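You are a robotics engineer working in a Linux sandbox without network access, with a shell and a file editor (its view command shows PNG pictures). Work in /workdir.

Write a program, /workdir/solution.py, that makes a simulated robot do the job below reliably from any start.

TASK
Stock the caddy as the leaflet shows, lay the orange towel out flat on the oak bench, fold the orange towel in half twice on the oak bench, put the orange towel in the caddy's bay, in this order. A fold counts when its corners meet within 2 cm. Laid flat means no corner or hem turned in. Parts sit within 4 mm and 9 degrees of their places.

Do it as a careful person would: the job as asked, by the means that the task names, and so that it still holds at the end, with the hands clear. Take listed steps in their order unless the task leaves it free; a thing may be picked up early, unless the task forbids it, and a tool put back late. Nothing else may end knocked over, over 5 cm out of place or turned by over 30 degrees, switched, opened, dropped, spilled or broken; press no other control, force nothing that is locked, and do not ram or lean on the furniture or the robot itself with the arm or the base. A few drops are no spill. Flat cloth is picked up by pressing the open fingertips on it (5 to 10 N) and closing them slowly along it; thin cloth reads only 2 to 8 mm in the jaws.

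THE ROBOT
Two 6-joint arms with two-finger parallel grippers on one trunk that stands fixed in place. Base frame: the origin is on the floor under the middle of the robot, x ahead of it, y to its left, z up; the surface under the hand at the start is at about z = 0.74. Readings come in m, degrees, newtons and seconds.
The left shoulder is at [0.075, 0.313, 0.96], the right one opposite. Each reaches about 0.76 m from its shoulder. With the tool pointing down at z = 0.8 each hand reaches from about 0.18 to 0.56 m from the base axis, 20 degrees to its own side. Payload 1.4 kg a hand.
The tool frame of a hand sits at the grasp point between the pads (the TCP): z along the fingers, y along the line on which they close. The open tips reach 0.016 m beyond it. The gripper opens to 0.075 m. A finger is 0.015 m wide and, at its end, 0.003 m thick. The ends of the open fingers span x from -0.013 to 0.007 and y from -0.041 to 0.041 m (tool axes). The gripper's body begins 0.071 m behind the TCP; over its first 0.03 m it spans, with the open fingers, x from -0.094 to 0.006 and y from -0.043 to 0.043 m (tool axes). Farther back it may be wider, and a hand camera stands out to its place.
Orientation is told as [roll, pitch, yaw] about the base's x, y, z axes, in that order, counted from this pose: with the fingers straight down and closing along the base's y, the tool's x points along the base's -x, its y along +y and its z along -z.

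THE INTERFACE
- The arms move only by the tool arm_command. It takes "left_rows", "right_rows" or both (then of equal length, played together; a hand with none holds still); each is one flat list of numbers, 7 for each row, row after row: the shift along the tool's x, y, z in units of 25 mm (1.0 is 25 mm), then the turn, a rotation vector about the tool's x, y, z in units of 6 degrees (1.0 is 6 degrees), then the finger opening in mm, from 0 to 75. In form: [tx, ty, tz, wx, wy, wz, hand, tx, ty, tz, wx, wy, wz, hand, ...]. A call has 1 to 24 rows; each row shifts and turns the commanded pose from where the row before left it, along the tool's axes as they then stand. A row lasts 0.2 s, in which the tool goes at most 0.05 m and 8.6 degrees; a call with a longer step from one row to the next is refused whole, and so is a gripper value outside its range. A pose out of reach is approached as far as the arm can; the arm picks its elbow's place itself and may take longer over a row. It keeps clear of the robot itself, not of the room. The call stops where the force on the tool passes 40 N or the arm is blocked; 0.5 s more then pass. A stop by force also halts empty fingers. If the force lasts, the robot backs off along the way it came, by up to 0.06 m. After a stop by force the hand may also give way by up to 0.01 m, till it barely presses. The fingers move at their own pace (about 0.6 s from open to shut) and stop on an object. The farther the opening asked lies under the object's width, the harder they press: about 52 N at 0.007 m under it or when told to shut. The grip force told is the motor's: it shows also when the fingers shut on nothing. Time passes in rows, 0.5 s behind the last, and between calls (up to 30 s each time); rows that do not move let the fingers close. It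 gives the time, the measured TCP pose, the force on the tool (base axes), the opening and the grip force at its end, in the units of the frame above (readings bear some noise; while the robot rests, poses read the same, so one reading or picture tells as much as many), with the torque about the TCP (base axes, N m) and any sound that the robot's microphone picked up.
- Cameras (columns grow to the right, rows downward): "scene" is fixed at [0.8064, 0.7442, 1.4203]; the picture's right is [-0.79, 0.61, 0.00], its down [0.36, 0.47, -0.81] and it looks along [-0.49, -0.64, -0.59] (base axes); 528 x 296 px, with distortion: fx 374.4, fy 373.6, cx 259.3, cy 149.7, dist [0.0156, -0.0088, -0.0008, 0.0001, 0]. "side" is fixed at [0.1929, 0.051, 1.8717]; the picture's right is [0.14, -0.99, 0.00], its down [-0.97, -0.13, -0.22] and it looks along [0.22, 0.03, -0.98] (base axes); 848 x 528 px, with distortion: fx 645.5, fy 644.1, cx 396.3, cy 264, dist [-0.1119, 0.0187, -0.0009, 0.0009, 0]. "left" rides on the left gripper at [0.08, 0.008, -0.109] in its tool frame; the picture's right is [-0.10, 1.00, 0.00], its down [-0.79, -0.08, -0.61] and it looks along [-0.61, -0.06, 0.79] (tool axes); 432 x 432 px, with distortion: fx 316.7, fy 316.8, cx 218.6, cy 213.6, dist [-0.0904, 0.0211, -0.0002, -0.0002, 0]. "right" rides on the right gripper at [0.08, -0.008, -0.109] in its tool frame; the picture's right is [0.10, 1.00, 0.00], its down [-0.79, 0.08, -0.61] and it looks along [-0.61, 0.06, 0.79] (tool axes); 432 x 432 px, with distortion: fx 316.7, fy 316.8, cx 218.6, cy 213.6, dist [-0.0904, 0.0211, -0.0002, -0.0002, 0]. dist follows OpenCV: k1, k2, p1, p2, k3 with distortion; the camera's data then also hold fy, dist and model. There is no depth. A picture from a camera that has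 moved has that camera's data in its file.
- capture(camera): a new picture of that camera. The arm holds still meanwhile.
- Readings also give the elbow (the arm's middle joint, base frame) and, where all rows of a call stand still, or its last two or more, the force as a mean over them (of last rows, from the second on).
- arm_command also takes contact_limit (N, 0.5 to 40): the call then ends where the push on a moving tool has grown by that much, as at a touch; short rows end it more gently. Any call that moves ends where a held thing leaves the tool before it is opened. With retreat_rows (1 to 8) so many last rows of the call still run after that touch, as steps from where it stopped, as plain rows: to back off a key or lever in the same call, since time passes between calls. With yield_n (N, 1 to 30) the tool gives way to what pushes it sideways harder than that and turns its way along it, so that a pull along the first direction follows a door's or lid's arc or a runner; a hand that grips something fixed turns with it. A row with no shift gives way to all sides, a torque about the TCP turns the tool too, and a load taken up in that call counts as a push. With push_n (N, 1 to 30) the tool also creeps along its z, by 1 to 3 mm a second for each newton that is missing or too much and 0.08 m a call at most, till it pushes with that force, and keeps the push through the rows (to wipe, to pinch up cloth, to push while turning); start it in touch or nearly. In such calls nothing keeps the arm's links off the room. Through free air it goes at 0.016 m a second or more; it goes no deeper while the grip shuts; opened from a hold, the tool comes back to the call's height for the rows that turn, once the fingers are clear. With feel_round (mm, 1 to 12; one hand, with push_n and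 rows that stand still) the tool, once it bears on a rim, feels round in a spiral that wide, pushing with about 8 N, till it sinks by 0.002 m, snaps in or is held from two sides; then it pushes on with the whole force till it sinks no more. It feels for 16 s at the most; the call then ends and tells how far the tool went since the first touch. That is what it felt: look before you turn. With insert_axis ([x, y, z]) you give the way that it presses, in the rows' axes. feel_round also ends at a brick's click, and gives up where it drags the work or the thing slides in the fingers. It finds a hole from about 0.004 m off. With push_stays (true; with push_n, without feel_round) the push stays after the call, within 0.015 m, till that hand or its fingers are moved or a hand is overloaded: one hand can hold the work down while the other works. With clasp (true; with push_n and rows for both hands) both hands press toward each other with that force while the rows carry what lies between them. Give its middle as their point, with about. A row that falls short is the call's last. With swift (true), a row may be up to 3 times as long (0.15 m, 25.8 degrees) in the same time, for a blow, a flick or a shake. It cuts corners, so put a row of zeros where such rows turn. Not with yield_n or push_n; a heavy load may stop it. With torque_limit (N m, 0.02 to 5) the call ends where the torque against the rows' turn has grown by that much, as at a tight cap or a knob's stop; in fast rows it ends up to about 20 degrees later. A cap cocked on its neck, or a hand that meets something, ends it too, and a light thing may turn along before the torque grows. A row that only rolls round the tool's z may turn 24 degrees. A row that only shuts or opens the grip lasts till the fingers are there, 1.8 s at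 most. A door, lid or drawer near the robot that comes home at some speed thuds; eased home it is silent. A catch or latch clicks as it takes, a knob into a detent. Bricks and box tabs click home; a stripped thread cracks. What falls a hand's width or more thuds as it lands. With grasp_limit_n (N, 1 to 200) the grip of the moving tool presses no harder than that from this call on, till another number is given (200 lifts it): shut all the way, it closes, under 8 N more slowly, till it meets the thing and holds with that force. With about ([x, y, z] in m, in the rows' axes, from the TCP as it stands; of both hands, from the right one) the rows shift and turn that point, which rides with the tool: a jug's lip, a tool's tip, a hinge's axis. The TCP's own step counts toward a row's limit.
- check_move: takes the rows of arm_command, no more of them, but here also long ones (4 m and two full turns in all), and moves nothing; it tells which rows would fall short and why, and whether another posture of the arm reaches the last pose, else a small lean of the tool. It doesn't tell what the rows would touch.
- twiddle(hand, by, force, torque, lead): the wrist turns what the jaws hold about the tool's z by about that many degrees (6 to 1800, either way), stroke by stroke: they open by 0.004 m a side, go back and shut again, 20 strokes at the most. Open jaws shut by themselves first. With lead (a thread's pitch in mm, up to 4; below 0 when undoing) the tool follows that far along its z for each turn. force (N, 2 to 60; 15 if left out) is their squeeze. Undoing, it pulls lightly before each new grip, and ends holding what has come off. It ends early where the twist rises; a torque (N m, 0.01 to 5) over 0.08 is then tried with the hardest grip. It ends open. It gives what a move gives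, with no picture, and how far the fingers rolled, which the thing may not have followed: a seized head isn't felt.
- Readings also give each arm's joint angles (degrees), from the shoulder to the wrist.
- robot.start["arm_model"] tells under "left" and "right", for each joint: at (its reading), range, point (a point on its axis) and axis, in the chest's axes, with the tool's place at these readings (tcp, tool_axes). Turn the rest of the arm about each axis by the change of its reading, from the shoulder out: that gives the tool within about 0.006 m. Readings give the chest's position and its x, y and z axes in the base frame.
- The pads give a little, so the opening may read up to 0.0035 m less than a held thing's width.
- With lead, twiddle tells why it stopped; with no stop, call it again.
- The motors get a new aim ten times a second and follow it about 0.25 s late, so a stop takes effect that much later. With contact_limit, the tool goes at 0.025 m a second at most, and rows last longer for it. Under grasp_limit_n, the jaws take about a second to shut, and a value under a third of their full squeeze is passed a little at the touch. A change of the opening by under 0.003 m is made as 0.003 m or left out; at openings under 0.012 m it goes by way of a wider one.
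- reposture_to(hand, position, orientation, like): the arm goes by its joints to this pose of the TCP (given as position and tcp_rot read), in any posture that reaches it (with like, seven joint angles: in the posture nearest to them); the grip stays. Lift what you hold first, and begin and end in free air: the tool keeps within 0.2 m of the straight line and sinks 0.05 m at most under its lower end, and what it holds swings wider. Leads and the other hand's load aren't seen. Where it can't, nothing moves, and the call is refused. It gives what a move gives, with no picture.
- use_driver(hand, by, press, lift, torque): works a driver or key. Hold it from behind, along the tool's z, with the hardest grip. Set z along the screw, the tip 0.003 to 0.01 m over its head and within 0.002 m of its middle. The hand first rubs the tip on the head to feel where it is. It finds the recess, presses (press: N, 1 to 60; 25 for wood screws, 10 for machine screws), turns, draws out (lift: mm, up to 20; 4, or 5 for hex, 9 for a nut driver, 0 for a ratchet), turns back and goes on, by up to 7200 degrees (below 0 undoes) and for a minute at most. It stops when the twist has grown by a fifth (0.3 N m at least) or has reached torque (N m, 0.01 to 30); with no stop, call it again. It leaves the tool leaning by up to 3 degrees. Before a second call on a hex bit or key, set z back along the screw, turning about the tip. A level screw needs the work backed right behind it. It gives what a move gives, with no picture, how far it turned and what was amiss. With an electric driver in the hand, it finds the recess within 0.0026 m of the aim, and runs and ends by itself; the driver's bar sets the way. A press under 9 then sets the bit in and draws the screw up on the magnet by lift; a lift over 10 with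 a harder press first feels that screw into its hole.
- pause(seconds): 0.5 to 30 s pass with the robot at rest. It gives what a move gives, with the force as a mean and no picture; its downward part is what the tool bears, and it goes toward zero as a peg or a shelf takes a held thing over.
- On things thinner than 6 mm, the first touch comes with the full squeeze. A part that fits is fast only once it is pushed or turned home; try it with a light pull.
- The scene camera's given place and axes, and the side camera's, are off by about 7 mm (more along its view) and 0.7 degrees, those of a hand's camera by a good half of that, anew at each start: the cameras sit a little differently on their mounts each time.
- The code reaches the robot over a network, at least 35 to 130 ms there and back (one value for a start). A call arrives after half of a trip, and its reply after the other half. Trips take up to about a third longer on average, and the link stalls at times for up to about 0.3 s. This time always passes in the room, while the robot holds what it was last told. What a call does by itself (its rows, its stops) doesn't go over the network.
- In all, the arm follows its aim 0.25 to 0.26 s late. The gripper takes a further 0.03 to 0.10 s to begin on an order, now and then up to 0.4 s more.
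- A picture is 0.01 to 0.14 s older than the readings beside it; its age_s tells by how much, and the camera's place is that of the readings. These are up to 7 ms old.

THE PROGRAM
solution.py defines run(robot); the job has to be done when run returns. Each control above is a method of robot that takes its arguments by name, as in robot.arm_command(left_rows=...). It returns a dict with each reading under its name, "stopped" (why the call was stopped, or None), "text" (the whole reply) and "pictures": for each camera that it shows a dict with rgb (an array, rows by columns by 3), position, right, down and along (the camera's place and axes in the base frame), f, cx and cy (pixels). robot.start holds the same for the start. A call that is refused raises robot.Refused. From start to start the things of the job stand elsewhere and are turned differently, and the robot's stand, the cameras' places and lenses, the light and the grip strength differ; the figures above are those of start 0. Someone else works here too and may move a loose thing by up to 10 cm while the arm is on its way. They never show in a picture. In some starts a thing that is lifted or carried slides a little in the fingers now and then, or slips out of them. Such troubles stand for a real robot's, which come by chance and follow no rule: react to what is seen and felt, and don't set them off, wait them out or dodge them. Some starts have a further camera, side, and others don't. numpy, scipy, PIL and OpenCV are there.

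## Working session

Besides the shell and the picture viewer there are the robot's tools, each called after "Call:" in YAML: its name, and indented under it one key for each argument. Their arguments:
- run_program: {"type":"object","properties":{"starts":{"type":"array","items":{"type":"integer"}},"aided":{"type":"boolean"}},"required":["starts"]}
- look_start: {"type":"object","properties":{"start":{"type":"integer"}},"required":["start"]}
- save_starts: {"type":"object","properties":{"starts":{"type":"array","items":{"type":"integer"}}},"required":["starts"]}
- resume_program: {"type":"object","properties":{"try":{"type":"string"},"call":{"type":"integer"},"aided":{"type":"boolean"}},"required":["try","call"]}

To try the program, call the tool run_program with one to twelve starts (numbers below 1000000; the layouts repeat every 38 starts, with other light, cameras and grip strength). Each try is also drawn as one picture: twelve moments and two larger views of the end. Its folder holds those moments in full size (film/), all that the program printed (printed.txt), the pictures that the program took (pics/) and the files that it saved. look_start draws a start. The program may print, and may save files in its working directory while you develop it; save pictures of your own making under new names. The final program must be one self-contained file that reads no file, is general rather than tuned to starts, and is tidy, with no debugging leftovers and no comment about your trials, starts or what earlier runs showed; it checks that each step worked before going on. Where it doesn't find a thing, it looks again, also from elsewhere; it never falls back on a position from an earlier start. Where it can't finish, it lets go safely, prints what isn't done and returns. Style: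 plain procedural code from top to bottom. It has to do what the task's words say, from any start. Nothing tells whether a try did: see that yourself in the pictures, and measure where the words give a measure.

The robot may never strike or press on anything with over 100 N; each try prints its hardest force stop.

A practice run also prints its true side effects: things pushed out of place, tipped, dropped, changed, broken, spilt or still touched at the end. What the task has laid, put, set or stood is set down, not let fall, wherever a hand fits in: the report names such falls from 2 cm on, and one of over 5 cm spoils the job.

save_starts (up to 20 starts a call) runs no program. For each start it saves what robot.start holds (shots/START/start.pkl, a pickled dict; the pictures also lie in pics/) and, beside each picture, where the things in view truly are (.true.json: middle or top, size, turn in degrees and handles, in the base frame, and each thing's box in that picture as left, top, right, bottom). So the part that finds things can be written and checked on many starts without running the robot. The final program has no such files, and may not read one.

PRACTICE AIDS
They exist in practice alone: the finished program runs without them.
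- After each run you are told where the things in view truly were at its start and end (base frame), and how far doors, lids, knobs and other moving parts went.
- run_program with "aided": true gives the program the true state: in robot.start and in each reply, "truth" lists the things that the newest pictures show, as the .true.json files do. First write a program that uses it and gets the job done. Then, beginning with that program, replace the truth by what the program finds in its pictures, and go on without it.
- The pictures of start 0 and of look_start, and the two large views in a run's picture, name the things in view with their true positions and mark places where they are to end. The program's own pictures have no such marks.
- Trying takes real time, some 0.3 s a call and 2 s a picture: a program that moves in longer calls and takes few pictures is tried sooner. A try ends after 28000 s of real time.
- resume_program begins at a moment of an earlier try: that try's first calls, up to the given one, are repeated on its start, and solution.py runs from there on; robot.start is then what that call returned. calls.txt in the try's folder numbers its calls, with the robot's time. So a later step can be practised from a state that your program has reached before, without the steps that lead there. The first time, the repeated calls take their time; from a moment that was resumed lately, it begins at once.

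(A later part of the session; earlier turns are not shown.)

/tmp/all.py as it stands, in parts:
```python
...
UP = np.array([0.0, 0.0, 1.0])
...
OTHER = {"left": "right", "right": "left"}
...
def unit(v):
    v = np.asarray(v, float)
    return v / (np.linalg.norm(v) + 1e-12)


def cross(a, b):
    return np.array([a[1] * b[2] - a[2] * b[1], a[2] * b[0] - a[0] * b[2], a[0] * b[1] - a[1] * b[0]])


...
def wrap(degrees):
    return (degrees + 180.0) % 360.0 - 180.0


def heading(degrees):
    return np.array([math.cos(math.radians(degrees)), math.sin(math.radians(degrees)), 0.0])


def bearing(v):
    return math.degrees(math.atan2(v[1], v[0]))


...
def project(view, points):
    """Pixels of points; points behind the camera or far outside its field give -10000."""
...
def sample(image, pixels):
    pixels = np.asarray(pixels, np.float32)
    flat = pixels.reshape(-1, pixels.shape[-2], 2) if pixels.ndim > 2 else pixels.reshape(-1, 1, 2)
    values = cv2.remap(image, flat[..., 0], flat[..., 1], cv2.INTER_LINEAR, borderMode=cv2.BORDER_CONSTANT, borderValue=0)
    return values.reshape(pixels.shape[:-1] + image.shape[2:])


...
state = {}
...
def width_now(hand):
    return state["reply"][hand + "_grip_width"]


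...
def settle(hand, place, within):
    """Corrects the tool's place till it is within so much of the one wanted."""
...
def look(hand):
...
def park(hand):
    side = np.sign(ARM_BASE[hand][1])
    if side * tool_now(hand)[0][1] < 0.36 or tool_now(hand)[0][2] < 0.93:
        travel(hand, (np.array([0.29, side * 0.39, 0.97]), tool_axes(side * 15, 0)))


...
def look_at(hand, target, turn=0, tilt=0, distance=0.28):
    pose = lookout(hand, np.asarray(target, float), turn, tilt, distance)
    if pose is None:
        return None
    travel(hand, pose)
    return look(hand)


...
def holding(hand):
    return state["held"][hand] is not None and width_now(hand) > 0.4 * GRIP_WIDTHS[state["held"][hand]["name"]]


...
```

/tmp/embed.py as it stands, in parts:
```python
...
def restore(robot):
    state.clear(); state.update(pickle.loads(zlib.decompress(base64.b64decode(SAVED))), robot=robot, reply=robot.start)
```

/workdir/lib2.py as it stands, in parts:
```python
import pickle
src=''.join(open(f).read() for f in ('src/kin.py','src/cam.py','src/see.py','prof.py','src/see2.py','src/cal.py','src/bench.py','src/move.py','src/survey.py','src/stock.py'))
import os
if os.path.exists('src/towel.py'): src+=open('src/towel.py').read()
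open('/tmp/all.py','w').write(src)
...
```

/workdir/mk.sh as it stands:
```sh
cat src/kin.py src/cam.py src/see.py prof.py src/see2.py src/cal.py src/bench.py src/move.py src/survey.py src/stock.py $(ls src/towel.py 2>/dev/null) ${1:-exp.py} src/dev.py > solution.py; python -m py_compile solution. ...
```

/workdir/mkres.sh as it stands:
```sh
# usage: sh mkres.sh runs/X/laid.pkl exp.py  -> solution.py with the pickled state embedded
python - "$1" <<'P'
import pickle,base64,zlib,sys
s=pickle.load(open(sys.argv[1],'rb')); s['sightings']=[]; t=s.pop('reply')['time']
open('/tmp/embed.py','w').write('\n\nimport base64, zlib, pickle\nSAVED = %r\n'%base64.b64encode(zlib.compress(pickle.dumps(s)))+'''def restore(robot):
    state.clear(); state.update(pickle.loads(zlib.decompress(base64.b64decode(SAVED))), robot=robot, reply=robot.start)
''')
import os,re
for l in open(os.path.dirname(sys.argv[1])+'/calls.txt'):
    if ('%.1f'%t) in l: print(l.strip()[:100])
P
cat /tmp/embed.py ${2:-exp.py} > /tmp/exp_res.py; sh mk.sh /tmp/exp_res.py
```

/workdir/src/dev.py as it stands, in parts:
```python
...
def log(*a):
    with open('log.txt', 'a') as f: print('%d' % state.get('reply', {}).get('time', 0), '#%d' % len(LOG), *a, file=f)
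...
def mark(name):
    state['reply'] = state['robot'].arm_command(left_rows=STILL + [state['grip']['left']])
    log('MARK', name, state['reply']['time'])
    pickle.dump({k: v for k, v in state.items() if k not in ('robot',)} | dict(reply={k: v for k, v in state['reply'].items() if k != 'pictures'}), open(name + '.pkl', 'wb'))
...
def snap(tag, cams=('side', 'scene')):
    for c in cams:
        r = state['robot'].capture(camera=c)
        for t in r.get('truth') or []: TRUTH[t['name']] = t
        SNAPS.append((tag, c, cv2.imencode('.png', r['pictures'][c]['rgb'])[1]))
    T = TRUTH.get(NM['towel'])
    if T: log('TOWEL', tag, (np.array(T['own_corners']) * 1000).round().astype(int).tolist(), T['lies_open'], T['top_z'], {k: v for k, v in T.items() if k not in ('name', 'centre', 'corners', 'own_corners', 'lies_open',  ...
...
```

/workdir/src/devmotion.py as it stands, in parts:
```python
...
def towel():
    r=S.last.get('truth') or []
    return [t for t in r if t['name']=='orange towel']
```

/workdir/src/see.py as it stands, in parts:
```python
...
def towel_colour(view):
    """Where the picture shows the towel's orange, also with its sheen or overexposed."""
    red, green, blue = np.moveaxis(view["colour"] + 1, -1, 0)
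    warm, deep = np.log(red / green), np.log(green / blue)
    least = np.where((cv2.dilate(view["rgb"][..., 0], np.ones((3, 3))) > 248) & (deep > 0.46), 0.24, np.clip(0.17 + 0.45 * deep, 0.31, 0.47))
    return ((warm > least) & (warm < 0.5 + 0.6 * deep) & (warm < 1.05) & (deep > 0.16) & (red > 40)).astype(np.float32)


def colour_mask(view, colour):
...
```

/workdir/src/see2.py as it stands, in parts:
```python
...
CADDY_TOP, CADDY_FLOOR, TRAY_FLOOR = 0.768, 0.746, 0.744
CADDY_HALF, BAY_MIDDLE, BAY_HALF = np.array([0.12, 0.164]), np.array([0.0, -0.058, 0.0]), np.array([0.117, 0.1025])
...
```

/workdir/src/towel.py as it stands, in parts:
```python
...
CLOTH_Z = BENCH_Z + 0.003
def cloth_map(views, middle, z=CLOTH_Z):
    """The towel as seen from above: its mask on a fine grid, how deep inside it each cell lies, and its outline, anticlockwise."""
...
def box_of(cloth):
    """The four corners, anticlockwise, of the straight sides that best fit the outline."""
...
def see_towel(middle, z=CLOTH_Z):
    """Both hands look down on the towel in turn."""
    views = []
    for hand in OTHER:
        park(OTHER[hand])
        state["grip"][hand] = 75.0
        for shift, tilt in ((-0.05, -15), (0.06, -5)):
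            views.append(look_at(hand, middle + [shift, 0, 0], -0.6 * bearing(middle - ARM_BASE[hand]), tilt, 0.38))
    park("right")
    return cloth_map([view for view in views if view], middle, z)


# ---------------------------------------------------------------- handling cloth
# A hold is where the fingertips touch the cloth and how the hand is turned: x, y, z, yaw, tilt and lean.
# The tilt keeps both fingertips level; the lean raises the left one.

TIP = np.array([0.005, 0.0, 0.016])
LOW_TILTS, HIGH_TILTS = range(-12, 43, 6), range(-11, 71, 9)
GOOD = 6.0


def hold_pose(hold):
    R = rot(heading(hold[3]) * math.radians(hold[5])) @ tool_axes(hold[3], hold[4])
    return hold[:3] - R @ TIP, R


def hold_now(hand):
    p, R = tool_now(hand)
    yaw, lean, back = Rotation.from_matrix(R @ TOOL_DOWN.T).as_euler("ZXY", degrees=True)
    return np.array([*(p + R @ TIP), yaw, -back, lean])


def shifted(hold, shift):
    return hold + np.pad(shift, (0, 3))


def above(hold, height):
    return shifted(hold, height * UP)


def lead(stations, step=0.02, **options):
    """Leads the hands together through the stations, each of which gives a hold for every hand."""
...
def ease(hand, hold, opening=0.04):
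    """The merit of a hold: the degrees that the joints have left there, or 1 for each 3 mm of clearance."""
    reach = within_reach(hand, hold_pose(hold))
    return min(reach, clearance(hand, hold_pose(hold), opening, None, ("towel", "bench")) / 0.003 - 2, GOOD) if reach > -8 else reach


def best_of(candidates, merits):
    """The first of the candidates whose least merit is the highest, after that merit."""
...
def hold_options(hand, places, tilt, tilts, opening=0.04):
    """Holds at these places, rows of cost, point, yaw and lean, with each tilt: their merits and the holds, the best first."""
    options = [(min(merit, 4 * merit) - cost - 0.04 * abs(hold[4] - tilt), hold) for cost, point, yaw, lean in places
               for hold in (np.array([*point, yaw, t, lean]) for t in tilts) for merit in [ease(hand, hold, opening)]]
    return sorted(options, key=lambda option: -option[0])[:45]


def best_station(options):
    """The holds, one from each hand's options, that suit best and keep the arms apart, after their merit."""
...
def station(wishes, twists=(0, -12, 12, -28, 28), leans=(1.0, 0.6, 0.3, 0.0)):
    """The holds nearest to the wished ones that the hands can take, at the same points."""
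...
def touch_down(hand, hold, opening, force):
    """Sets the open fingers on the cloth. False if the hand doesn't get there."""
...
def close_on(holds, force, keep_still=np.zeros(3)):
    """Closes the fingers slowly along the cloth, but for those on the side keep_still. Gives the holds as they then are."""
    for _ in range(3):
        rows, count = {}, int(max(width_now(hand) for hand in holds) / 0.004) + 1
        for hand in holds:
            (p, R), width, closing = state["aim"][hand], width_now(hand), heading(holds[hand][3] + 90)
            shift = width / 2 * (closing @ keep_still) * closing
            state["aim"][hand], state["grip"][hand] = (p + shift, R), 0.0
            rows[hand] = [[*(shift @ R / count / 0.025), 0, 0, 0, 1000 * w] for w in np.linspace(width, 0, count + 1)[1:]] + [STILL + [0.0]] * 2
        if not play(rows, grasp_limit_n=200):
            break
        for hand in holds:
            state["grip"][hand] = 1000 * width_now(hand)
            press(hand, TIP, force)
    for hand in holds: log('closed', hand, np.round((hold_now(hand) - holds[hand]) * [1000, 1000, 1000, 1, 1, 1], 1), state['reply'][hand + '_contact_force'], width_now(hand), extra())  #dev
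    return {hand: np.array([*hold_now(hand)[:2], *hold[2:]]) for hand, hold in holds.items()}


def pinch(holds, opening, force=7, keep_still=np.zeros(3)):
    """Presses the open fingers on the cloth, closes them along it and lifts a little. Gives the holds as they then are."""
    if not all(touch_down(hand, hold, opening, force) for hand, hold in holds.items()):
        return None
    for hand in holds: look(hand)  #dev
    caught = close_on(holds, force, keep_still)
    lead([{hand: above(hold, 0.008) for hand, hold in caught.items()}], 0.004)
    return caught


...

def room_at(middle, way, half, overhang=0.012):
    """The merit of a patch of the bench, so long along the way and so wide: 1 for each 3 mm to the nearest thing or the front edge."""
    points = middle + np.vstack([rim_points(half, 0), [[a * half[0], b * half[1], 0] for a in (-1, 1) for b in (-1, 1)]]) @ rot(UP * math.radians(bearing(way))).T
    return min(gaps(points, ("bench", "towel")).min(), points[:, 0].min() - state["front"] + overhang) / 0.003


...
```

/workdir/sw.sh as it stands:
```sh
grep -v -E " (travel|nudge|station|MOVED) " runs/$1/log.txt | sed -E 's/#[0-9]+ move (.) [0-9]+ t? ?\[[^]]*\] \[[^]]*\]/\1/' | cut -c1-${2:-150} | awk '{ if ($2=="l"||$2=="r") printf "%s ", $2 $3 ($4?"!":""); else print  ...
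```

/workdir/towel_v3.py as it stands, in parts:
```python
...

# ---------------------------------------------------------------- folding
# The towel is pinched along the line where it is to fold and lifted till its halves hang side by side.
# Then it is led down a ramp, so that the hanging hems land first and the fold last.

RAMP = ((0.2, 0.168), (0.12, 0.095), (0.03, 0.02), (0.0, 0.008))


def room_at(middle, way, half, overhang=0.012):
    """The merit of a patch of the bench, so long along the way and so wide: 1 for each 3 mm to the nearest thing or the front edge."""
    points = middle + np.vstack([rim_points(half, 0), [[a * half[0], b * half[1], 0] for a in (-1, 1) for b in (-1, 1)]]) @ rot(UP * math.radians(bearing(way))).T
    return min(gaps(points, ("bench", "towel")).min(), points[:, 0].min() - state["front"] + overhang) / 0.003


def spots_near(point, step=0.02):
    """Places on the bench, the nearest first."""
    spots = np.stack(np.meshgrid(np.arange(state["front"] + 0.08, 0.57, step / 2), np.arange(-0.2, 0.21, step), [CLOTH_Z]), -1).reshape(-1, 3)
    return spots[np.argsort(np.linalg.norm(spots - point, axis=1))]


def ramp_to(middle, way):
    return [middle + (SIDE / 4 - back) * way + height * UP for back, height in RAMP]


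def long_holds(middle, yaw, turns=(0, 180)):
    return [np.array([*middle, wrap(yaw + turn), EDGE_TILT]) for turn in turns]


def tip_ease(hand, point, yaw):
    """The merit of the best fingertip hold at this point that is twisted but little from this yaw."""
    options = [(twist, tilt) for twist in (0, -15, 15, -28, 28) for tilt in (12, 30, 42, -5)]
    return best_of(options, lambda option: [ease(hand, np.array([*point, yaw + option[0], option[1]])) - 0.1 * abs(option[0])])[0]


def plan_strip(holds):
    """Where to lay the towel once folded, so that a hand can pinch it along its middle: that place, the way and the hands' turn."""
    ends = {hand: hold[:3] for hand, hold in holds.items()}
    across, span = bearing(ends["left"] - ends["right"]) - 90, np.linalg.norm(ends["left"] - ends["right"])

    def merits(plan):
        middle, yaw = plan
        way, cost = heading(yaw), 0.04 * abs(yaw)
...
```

View /workdir/v/b.png

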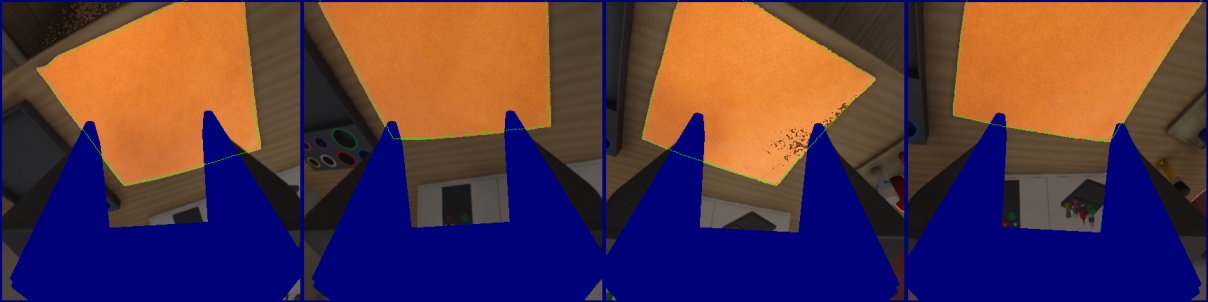

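```bash
cd /workdir; python - <<'E'
s=open('src/see.py').read()
s=s.replace('''    least = np.where((cv2.dilate(view["rgb"][..., 0], np.ones((3, 3))) > 248) & (deep > 0.46), 0.24, np.clip(0.17 + 0.45 * deep, 0.31, 0.47))
''','''    least = np.where((view["rgb"][..., 0] > 232) & (deep > 0.47), 0.24, np.clip(0.17 + 0.45 * deep, 0.31, 0.47))
''')
open('src/see.py','w').write(s)
s=open('src/towel.py').read()
s=s.replace('''    park("right")
    return cloth_map([view for view in views if view], middle, z)
''','''    park("right")
    return cloth_map([view for view in views if view], middle, z)


def edge_shift(view, start, end, outward):
    """How far outward of this line the view shows the towel's edge, or 0 if it doesn't show it."""
    steps = np.arange(-0.04, 0.04, 0.001)
    pixels = project(view, np.linspace(start, end, 16)[:, None] + steps[:, None] * outward)
    clear, orange = sample(view["clear"], pixels) > 0.99, sample(colour_mask(view, "orange"), pixels) > 0.5
    inside, beyond = (ndimage.minimum_filter1d(clear & part, 7, axis=1) for part in (orange, ~orange))
    found = np.array([steps[4 + np.argmax(row)] + 0.0005 for row in inside[:, :-8] & beyond[:, 8:] if row.any()])
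    agreeing = max((found[np.abs(found - shift) < 0.003] for shift in found), key=len, default=[])
    log('edge', len(found), len(agreeing), np.round(np.mean(agreeing), 4) if len(agreeing) else '')  #dev
    return float(np.mean(agreeing)) if len(agreeing) >= 4 else 0.0
''')
a=s.index('def pinch(holds'); b=s.index('def room_at')
s=s[:a]+'''def holding(hands, least):
    return all(width_now(hand) > least for hand in hands)


def let_go(hands, opening, way, sweep=0.04):
    """Opens the fingers just over the bench, strokes what they held flat along the way, and lifts the hands."""
    holds = {hand: hold_now(hand) for hand in hands}
    for hand in holds:
        state["grip"][hand] = 1000 * opening
    for ahead, height in ((min(0.35 * opening, sweep), 0.003), (sweep, 0.008)):
        lead([{hand: shifted(hold, ahead * way + height * UP) for hand, hold in holds.items()}], 0.008, touching=True)
    lead([{hand: above(hold_now(hand), 0.05) for hand in holds}], 0.01)


def pinch(holds, opening, force, inward, least):
    """Presses the open fingers on the cloth, closes the outer one along it and lifts a little.

    Gives the holds with the fingers shut where the inner one stood, or lets go again if the jaws hold too little."""
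    if all(touch_down(hand, hold, opening, force) for hand, hold in holds.items()):
        for hand in holds: look(hand)  #dev
        closing = {hand: heading(hold[3] + 90) for hand, hold in holds.items()}
        inner = {hand: hold_now(hand)[:2] + opening / 2 * np.sign(closing[hand] @ inward) * closing[hand][:2] for hand in holds}
        lead([{hand: above(hold, 0.01) for hand, hold in close_on(holds, force, inward).items()}], 0.004)
        if holding(holds, least):
            return {hand: np.array([*inner[hand], *hold[2:]]) for hand, hold in holds.items()}
    log('PINCH FAILED', [width_now(hand) for hand in holds])  #dev
    let_go(holds, opening, -inward, 0.015)
    return None


def carry(stations, least, step=0.015):
    """Leads the hands through the stations with the cloth. False if they lose it or don't get there."""
    for _ in range(3):
        if not lead(stations, step, touching=True) or not holding(stations[0], least):
            break
        away = [sum(np.linalg.norm((hold_now(hand) - hold)[:3]) for hand, hold in holds.items()) for holds in stations]
        stations = stations[min(int(np.argmin(away)) + 1, len(stations) - 1):]
    return holding(stations[0], least) and all(np.linalg.norm((hold_now(hand) - hold)[:3]) < 0.04 for hand, hold in stations[-1].items())


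'''+s[b:]
s=s.replace("shift = width / 2 * (closing @ keep_still) * closing","shift = width / 2 * np.sign(closing @ keep_still) * closing")
s+='''

# ---------------------------------------------------------------- folding
# A hem is pinched across, with the outer finger at its very edge, so that only a curl stands in the jaws.
# It is carried over in an arc, and the hand leans on to lay that curl out flat.

ARC = ((0.14, 0.045), (0.37, 0.08), (0.63, 0.08), (0.84, 0.05), (0.97, 0.016), (1.0, 0.008))
PLY = 0.005
# By the number of layers: the opening, the push, and the least that the shut jaws read when they hold them all.
PINCHES = {1: (0.036, 7, 0.0016), 2: (0.046, 12, 0.0035), 4: (0.06, 12, 0.0065)}


def leaning(yaw, way, angle):
    """The lean that lays the hand over toward the way."""
    return -angle * float(heading(yaw + 90) @ way)


def edge_options(hand, edge, outward, layers, twists, beyond=-0.001):
    """Holds across the edge at this point, with the outer finger on the bench so far beyond it."""
    opening = PINCHES[layers][0]
    places = [(0.06 * abs(twist), edge + (beyond - opening / 2) * out + 0.0012 * (layers - 1) * UP, yaw, leaning(yaw, out, 3 * layers))
              for twist in twists for out in [heading(bearing(outward) + twist)] for side in (-90, 90) for yaw in [wrap(bearing(out) + side)]]
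    return hold_options(hand, places, 10, LOW_TILTS, opening)


def mirrored(vector, way):
    return vector - 2 * (vector @ way) * way


def arc(holds, ends, way, parts):
    """The stations on which the hands carry a hem over to the ends."""
    stations = []
    for part, height in parts:
        wishes = {}
        for hand, hold in holds.items():
            yaw = hold[3] + part * wrap(bearing(mirrored(heading(hold[3]), way)) - hold[3])
            wishes[hand] = np.array([*(hold[:3] + part * (ends[hand] - hold[:3]) + height * UP), yaw, min(hold[4], 20), leaning(yaw, way, 35 * part)])
        stations.append(station(wishes))
    return stations


def turn_over(holds, ends, way, layers, edges):
    """Carries the held hem over. On the way each hand looks at the edges, rows of two ends and the way outward, that it is to meet."""
    opening, _, least = PINCHES[layers]
    done = carry(arc(holds, ends, way, ARC[:4]), least)
    if done:
        for hand in holds:
            view, moved = look(hand), np.zeros(3)
            for start, end, outward in edges[hand]:
                moved += edge_shift(view, start + moved, end + moved, outward) * outward
            ends[hand] = ends[hand] + moved
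        snap('over', ('scene',))  #dev
        stations = arc(holds, ends, way, ARC[4:])
        done = carry(stations, least, 0.01)
        for hand, hold in stations[-1].items():
            settle(hand, hold_pose(hold)[0], 0.002)
            log('down', hand, np.round(hold_now(hand), 4), np.round(hold, 4)); look(hand)  #dev
        snap('down', ('scene',))  #dev
    else:
        lead([station({hand: np.array([*hold_now(hand)[:2], CLOTH_Z + 0.03, holds[hand][3], 10, 0]) for hand in holds})], touching=True)
    let_go(holds, 0.6 * opening, way)
    return done


def fold_once(cloth):
    """Both hands take the far corners and lay them on the near ones."""
    box = box_of(cloth)
    near, far = (dict(zip(("right", "left"), sorted(part, key=lambda corner: corner[1]))) for part in np.split(box[np.argsort(box[:, 0])], 2))
    way = unit(sum(near.values()) - sum(far.values()))
    outward = {hand: unit(far[hand] - far[OTHER[hand]]) for hand in far}
    options = {hand: edge_options(hand, far[hand] - 0.017 * outward[hand], -way, 1, np.sign(outward[hand][1]) * np.arange(0, 46, 15)) for hand in far}
    opening, force, least = PINCHES[1]
    holds = pinch(best_station(options)[1], opening, force, way, least)
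    if not holds:
        return False
    log('holds', holds); snap('1pinched', ('scene',))  #dev
    ends = {hand: near[hand] + mirrored(hold[:3] - far[hand], way) + 0.002 * way + PLY * UP for hand, hold in holds.items()}
    edges = {hand: [(corner - 0.02 * outward[hand], corner - 0.06 * outward[hand], way), (corner - 0.006 * way, corner - 0.04 * way, outward[hand])] for hand, corner in near.items()}
    return turn_over(holds, ends, way, 1, edges)


def fold_again(cloth):
    """One hand takes the middle of the strip's end and lays it on the other end. Gives the way that the new fold faces."""
    box = box_of(cloth)
    right, left = (part[np.argsort(part[:, 0])] for part in np.split(box[np.argsort(box[:, 1])], 2))
    plans = []
    for taken, met in ((right, left), (left, right)):
        way = unit(met.mean(0) - taken.mean(0))
        for hand in OTHER:
            merit, hold = edge_options(hand, taken.mean(0), -way, 2, (0, -12, 12))[0]
            end = (2, met.mean(0) - 0.02 * way + 0.03 * UP, hold[3], leaning(hold[3], way, 30))
            plans.append((min(merit, 2 + hold_options(hand, [end], 10, LOW_TILTS)[0][0]) + (way[1] > 0), hand, hold, taken, met, way))
    log('plans', [(round(p[0], 1), p[1]) for p in plans])  #dev
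    _, hand, hold, taken, met, way = max(plans, key=lambda plan: plan[0])
    opening, force, least = PINCHES[2]
    holds = pinch({hand: hold}, opening, force, way, least)
    if not holds:
        return None
    log('holds', holds); snap('2pinched', ('scene',))  #dev
    ends = {hand: met[0] + mirrored(holds[hand][:3] - taken[0], way) + 0.002 * way + 2 * PLY * UP}
    return -way if turn_over(holds, ends, way, 2, {hand: [(met[0], met[1], way)]}) else None


# ---------------------------------------------------------------- stowing
# The folded towel is taken by the middle of its last fold, where all layers are joined. It hangs from there,
# and is led down a ramp into the bay, so that its hems land first.

RAMP = ((-0.095, 0.17), (-0.085, 0.135), (-0.04, 0.09), (0.015, 0.04), (0.035, 0.025))


def bay_middle():
    caddy = state["things"]["caddy"]
    return np.array([*(caddy["at"] + caddy["axes"][:, :2] @ BAY_MIDDLE[:2])[:2], CADDY_FLOOR])


def ramp_holds(hold, turn, way):
    """The holds on the ramp into the bay for a hand that is turned so far from this one."""
    yaw = wrap(hold[3] + turn)
    return [np.array([*(bay_middle() + ahead * way + height * UP), yaw, hold[4], leaning(yaw, way, angle)]) for (ahead, height), angle in zip(RAMP, (0, 0, 10, 20, 25))]


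def stow(cloth, facing):
    """The right hand carries the twice folded towel into the caddy's bay."""
    box = box_of(cloth)
    fold = box[np.argsort(box @ facing)[2:]]
    outward = cross(unit(fold[0] - fold[1]), UP)
    outward, along = outward * np.sign(outward @ facing), bearing(state["things"]["caddy"]["axes"][:, 0])
    plans = [(merit - 0.1 * abs(twist), hold, heading(along + quarter + twist)) for merit, hold in edge_options("right", fold.mean(0), outward, 4, (0,), 0.004)
             for quarter in (0, 90, 180, 270) for twist in (0, -7, 7)]

    def merits(plan):
        merit, hold, way = plan
        yield merit
        for k, step in enumerate(ramp_holds(hold, bearing(way) - bearing(outward), way)[::-2]):
            yield ease("right", step) + 2 * k

    merit, (_, hold, way) = best_of(sorted(plans, key=lambda plan: -plan[0]), merits)
    log('stow', merit, hold, way)  #dev
    opening, force, least = PINCHES[4]
    holds = pinch({"right": hold}, opening, force, -outward, least)
    if not holds:
        return False
    snap('3pinched', ('scene',)); look('right')  #dev
    ramp = [station({"right": step}) for step in ramp_holds(hold, bearing(way) - bearing(outward), way)]
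    raised = np.array([*(holds["right"][:3] - 0.06 * outward + 0.16 * UP), hold[3], hold[4], 0])
    carry([station({"right": raised})], least)
    snap('3up', ('scene',)); look('right')  #dev
    carry(ramp[:1], least)
    snap('3over'); look('right')  #dev
    done = carry(ramp[1:], least, 0.01)
    snap('3down'); look('right')  #dev
    let_go(holds, 0.03, way, 0.035)
    return done
'''
open('src/towel.py','w').write(s)
E
cat > exp.py <<'E'


def run(robot):
    restore(robot)
    cloth = see_towel(np.array([0.44, 0.01, 0.743]))
    fold_once(cloth)
    cloth = see_towel(cloth['middle'] - [0.08, 0, 0], CLOTH_Z + PLY)
    snap('fold1'); mark('fold1'); log(box_of(cloth).round(3)[:, :2].tolist())
    facing = fold_again(cloth)
    cloth = see_towel(cloth['middle'] - 0.08 * facing, CLOTH_Z + 2 * PLY)
    snap('fold2'); mark('fold2'); log(box_of(cloth).round(3)[:, :2].tolist(), facing)
    stow(cloth, facing)
    look_at('right', bay_middle(), 0, 0, 0.33)
    park('right')
    snap('end')
E
sh mkres.sh runs/017_start12/laid.pkl; grep -n "BAY_" src/see2.py
```

```text
164 246.6 s arm_command
10:CADDY_HALF, BAY_MIDDLE, BAY_HALF = np.array([0.12, 0.164]), np.array([0.0, -0.058, 0.0]), np.array([0.117, 0.1025])
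```

Call:
resume_program:
  try: "017_start12"
  call: 164
  aided: true

```text
start 12: the program ran to its end; ended at 459 s after 145 calls; force stops 0; side effects: none; picture: runs/031_start12/film.png
truly, at the start (base frame, m): grey cleaning caddy middle [0.472, -0.315, 0.754], turned -90.0 degrees; blue screen spray middle [0.529, 0.396, 0.808], turned -103.0 degrees; red air blower middle [0.456, 0.411, 0.808], turned -103.0 degrees; white swab tube middle [0.449, 0.339, 0.787], turned -103.0 degrees; yellow key brush middle [0.64, 0.346, 0.794], turned 19.0 degrees; green gel tub middle [0.363, 0.432, 0.772], turned -103.0 degrees; purple lube bottle middle [0.325, 0.367, 0.786], turned -103.0 degrees; pink keycap puller middle [0.386, 0.353, 0.798], turned -103.0 degrees; orange towel middle [0.451, 0.13, 0.756], its own corners [[0.409, 0.166, 0.743], [0.388, 0.025, 0.747], [0.578, 0.088, 0.743], [0.524, 0.277, 0.76]], 44% lying open; oak bench top [0.658, 0.03, 0.74], turned -90.0 degrees; caddy's bay top [0.413, -0.316, 0.746], turned -90.0 degrees; beige supplies tray middle [0.429, 0.382, 0.746], turned -103.0 degrees
truly, at the end (base frame, m): grey cleaning caddy middle [0.472, -0.315, 0.754], turned -90.0 degrees; blue screen spray middle [0.529, 0.396, 0.808], turned -103.0 degrees; red air blower middle [0.456, 0.411, 0.808], turned -103.0 degrees; white swab tube middle [0.449, 0.339, 0.787], turned -103.0 degrees; yellow key brush middle [0.64, 0.346, 0.794], turned 19.0 degrees; green gel tub middle [0.363, 0.432, 0.772], turned -103.0 degrees; purple lube bottle middle [0.325, 0.367, 0.786], turned -103.0 degrees; pink keycap puller middle [0.386, 0.353, 0.798], turned -103.0 degrees; orange towel middle [0.407, -0.318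, 0.76], its own corners [[0.34, -0.228, 0.749], [0.339, -0.253, 0.768], [0.352, -0.236, 0.768], [0.35, -0.236, 0.755]], 26% lying open; oak bench top [0.658, 0.03, 0.74], turned -90.0 degrees; caddy's bay top [0.413, -0.316, 0.746], turned -90.0 degrees; beige supplies tray middle [0.429, 0.382, 0.746], turned -103.0 degrees; light tiles lead middle [0.492, -0.637, 1.012]; light tiles plug middle [0.55, -0.623, 1.0], turned -180.0 degrees
```

```bash
cd /workdir; sh sw.sh 031_start12 200
```

```text
l74.9 l74.9 l74.9 r74.6 r74.6 r74.6 l35.9 l35.9 276 #4 pressed left [ 1.5  0.8 -1.2  0.9 -1.1 -0.5] [-2.2, 0.8, 7.9] 
r35.6 r35.6 296 #4 pressed right [-1.9 -2.4 -3.6  0.4 -0.9  0.4] [-3.6, 0.4, 8.1] 
299 #6 closed left [-5.9 -5.6 -0.5  0.9 -0.2  0. ] [2.7, 0.2, 8.9] 0.0034 
299 #6 closed right [-12.4   2.3  -2.4   0.4   0.6  -0.1] [2.6, 0.5, 9.4] 0.0037 
l3.1 r3.7 301 #6 holds {'left': array([  0.57037305,   0.12389895,   0.743     , -62.85297585,  30.        ,  -3.        ]), 'right': array([ 0.55385704, -0.12913708,  0.743     , 72.14702415, 24.        ,  3. 
301 #6 TOWEL 1pinched [[293, 166, 743], [304, -149, 745], [559, -139, 759], [580, 129, 779]] 0.93 0.779 
l3.0 r3.7 309 #7 edge 16 16 0.0024
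309 #7 edge 16 16 -0.0006
309 #8 edge 16 13 -0.0243
309 #8 edge 16 16 0.0076
309 #8 TOWEL over [[293, 165, 743], [303, -149, 745], [347, -131, 801], [349, 141, 818]] 0.51 0.818 
l3.0 r3.7 314 #8 down left [   0.3153    0.1326    0.756  -123.3009   18.1095   30.78  ] [   0.3159    0.1343    0.756  -122.853    18.       30.3109]
316 #9 down right [  0.3359  -0.1247   0.7545 101.9051  18.2366 -33.6119] [  0.3373  -0.1242   0.756  102.147   18.     -33.8074]
316 #10 TOWEL down [[288, 163, 743], [303, -149, 745], [334, -135, 761], [307, 141, 776]] 0.51 0.776 
l22.0 r21.7 l22.0! r21.7! l22.0 r21.7 r21.7 l75.0 l75.0 l75.0 r74.8 r74.8 r74.8 347 #14 TOWEL fold1 [[288, 163, 743], [304, -150, 743], [306, -152, 749], [291, 153, 751]] 0.52 0.757 
348 #14 MARK fold1 348.7
348 #14 [[0.304, -0.154], [0.452, -0.146], [0.444, 0.165], [0.288, 0.161]]
348 #14 plans [(6.2, 'left'), (-92.0, 'right'), (-93.0, 'left'), (5.2, 'right')]
l46.0 l46.0 366 #14 pressed left [-2.3 -0.3 -8.6  0.1 -1.1 -0.4] [-1.5, 1.2, 12.7] 
369 #15 closed left [-1.2 16.6 -6.8 -0.1  0.4 -0.6] [0.1, -2.6, 14.1] 0.0062 
l4.8 371 #15 holds {'left': array([ 0.37381303, -0.10290161,  0.7492    ,  2.27283139, 30.        ,  6.        ])}
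371 #15 TOWEL 2pinched [[288, 163, 743], [324, -139, 781], [317, -135, 784], [291, 153, 750]] 0.48 0.792 
l4.6 377 #16 edge 9 9 0.0035
377 #16 TOWEL over [[288, 163, 743], [306, 113, 806], [302, 116, 816], [291, 153, 751]] 0.28 0.832 
l4.6 381 #16 down left [  0.3601   0.1217   0.7645   2.6361  17.8589 -34.6203] [  0.3609   0.1219   0.7672   2.2728  18.     -35.    ]
381 #17 TOWEL down [[288, 165, 743], [303, 142, 772], [298, 147, 785], [291, 156, 750]] 0.26 0.796 
l27.5 l27.5 l27.5 l75.0 l75.0 l75.0 r74.8 r74.8 r74.8 404 #21 TOWEL fold2 [[289, 165, 743], [288, 140, 762], [291, 166, 764], [291, 156, 749]] 0.28 0.78 
405 #21 MARK fold2 405.4
405 #21 [[0.29, 0.001], [0.443, 0.012], [0.442, 0.165], [0.285, 0.171]] [ 0.03965799 -0.99921331 -0.        ]
405 #21 stow -4.2400733400120085 [ 0.36451677  0.03226987  0.7566      4.15204953  0.         12.        ] [-0.00186858 -0.99999825  0.        ]
r59.8 r59.8 426 #21 pressed right [  1.5  -4.1 -13.9   0.4   0.7  -0.9] [1.4, 1.0, 13.6] 
431 #22 closed right [ -0.8  11.8 -10.1   0.5  -0.3  -2.3] [-0.8, -3.5, 15.3] 0.0142 
r11.6 433 #22 TOWEL 3pinched [[293, 160, 743], [290, 136, 761], [295, 160, 763], [295, 151, 749]] 0.22 0.801 
r11.0 438 #23 TOWEL 3up [[342, 99, 748], [327, 152, 806], [346, 143, 783], [342, 115, 780]] 0.12 0.967 
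r11.0 443 #24 TOWEL 3over [[355, -246, 766], [350, -173, 825], [361, -190, 796], [352, -207, 794]] 0.11 0.95 
r11.2 449 #25 TOWEL 3down [[341, -228, 749], [342, -247, 767], [353, -236, 765], [351, -236, 755]] 0.21 0.809 
r30.2 r30.2 r30.2 r30.2 r30.2 459 #27 TOWEL end [[340, -228, 749], [339, -253, 768], [352, -236, 768], [350, -236, 755]] 0.26 0.793 
459 #27 END real 471 cpu 13
```

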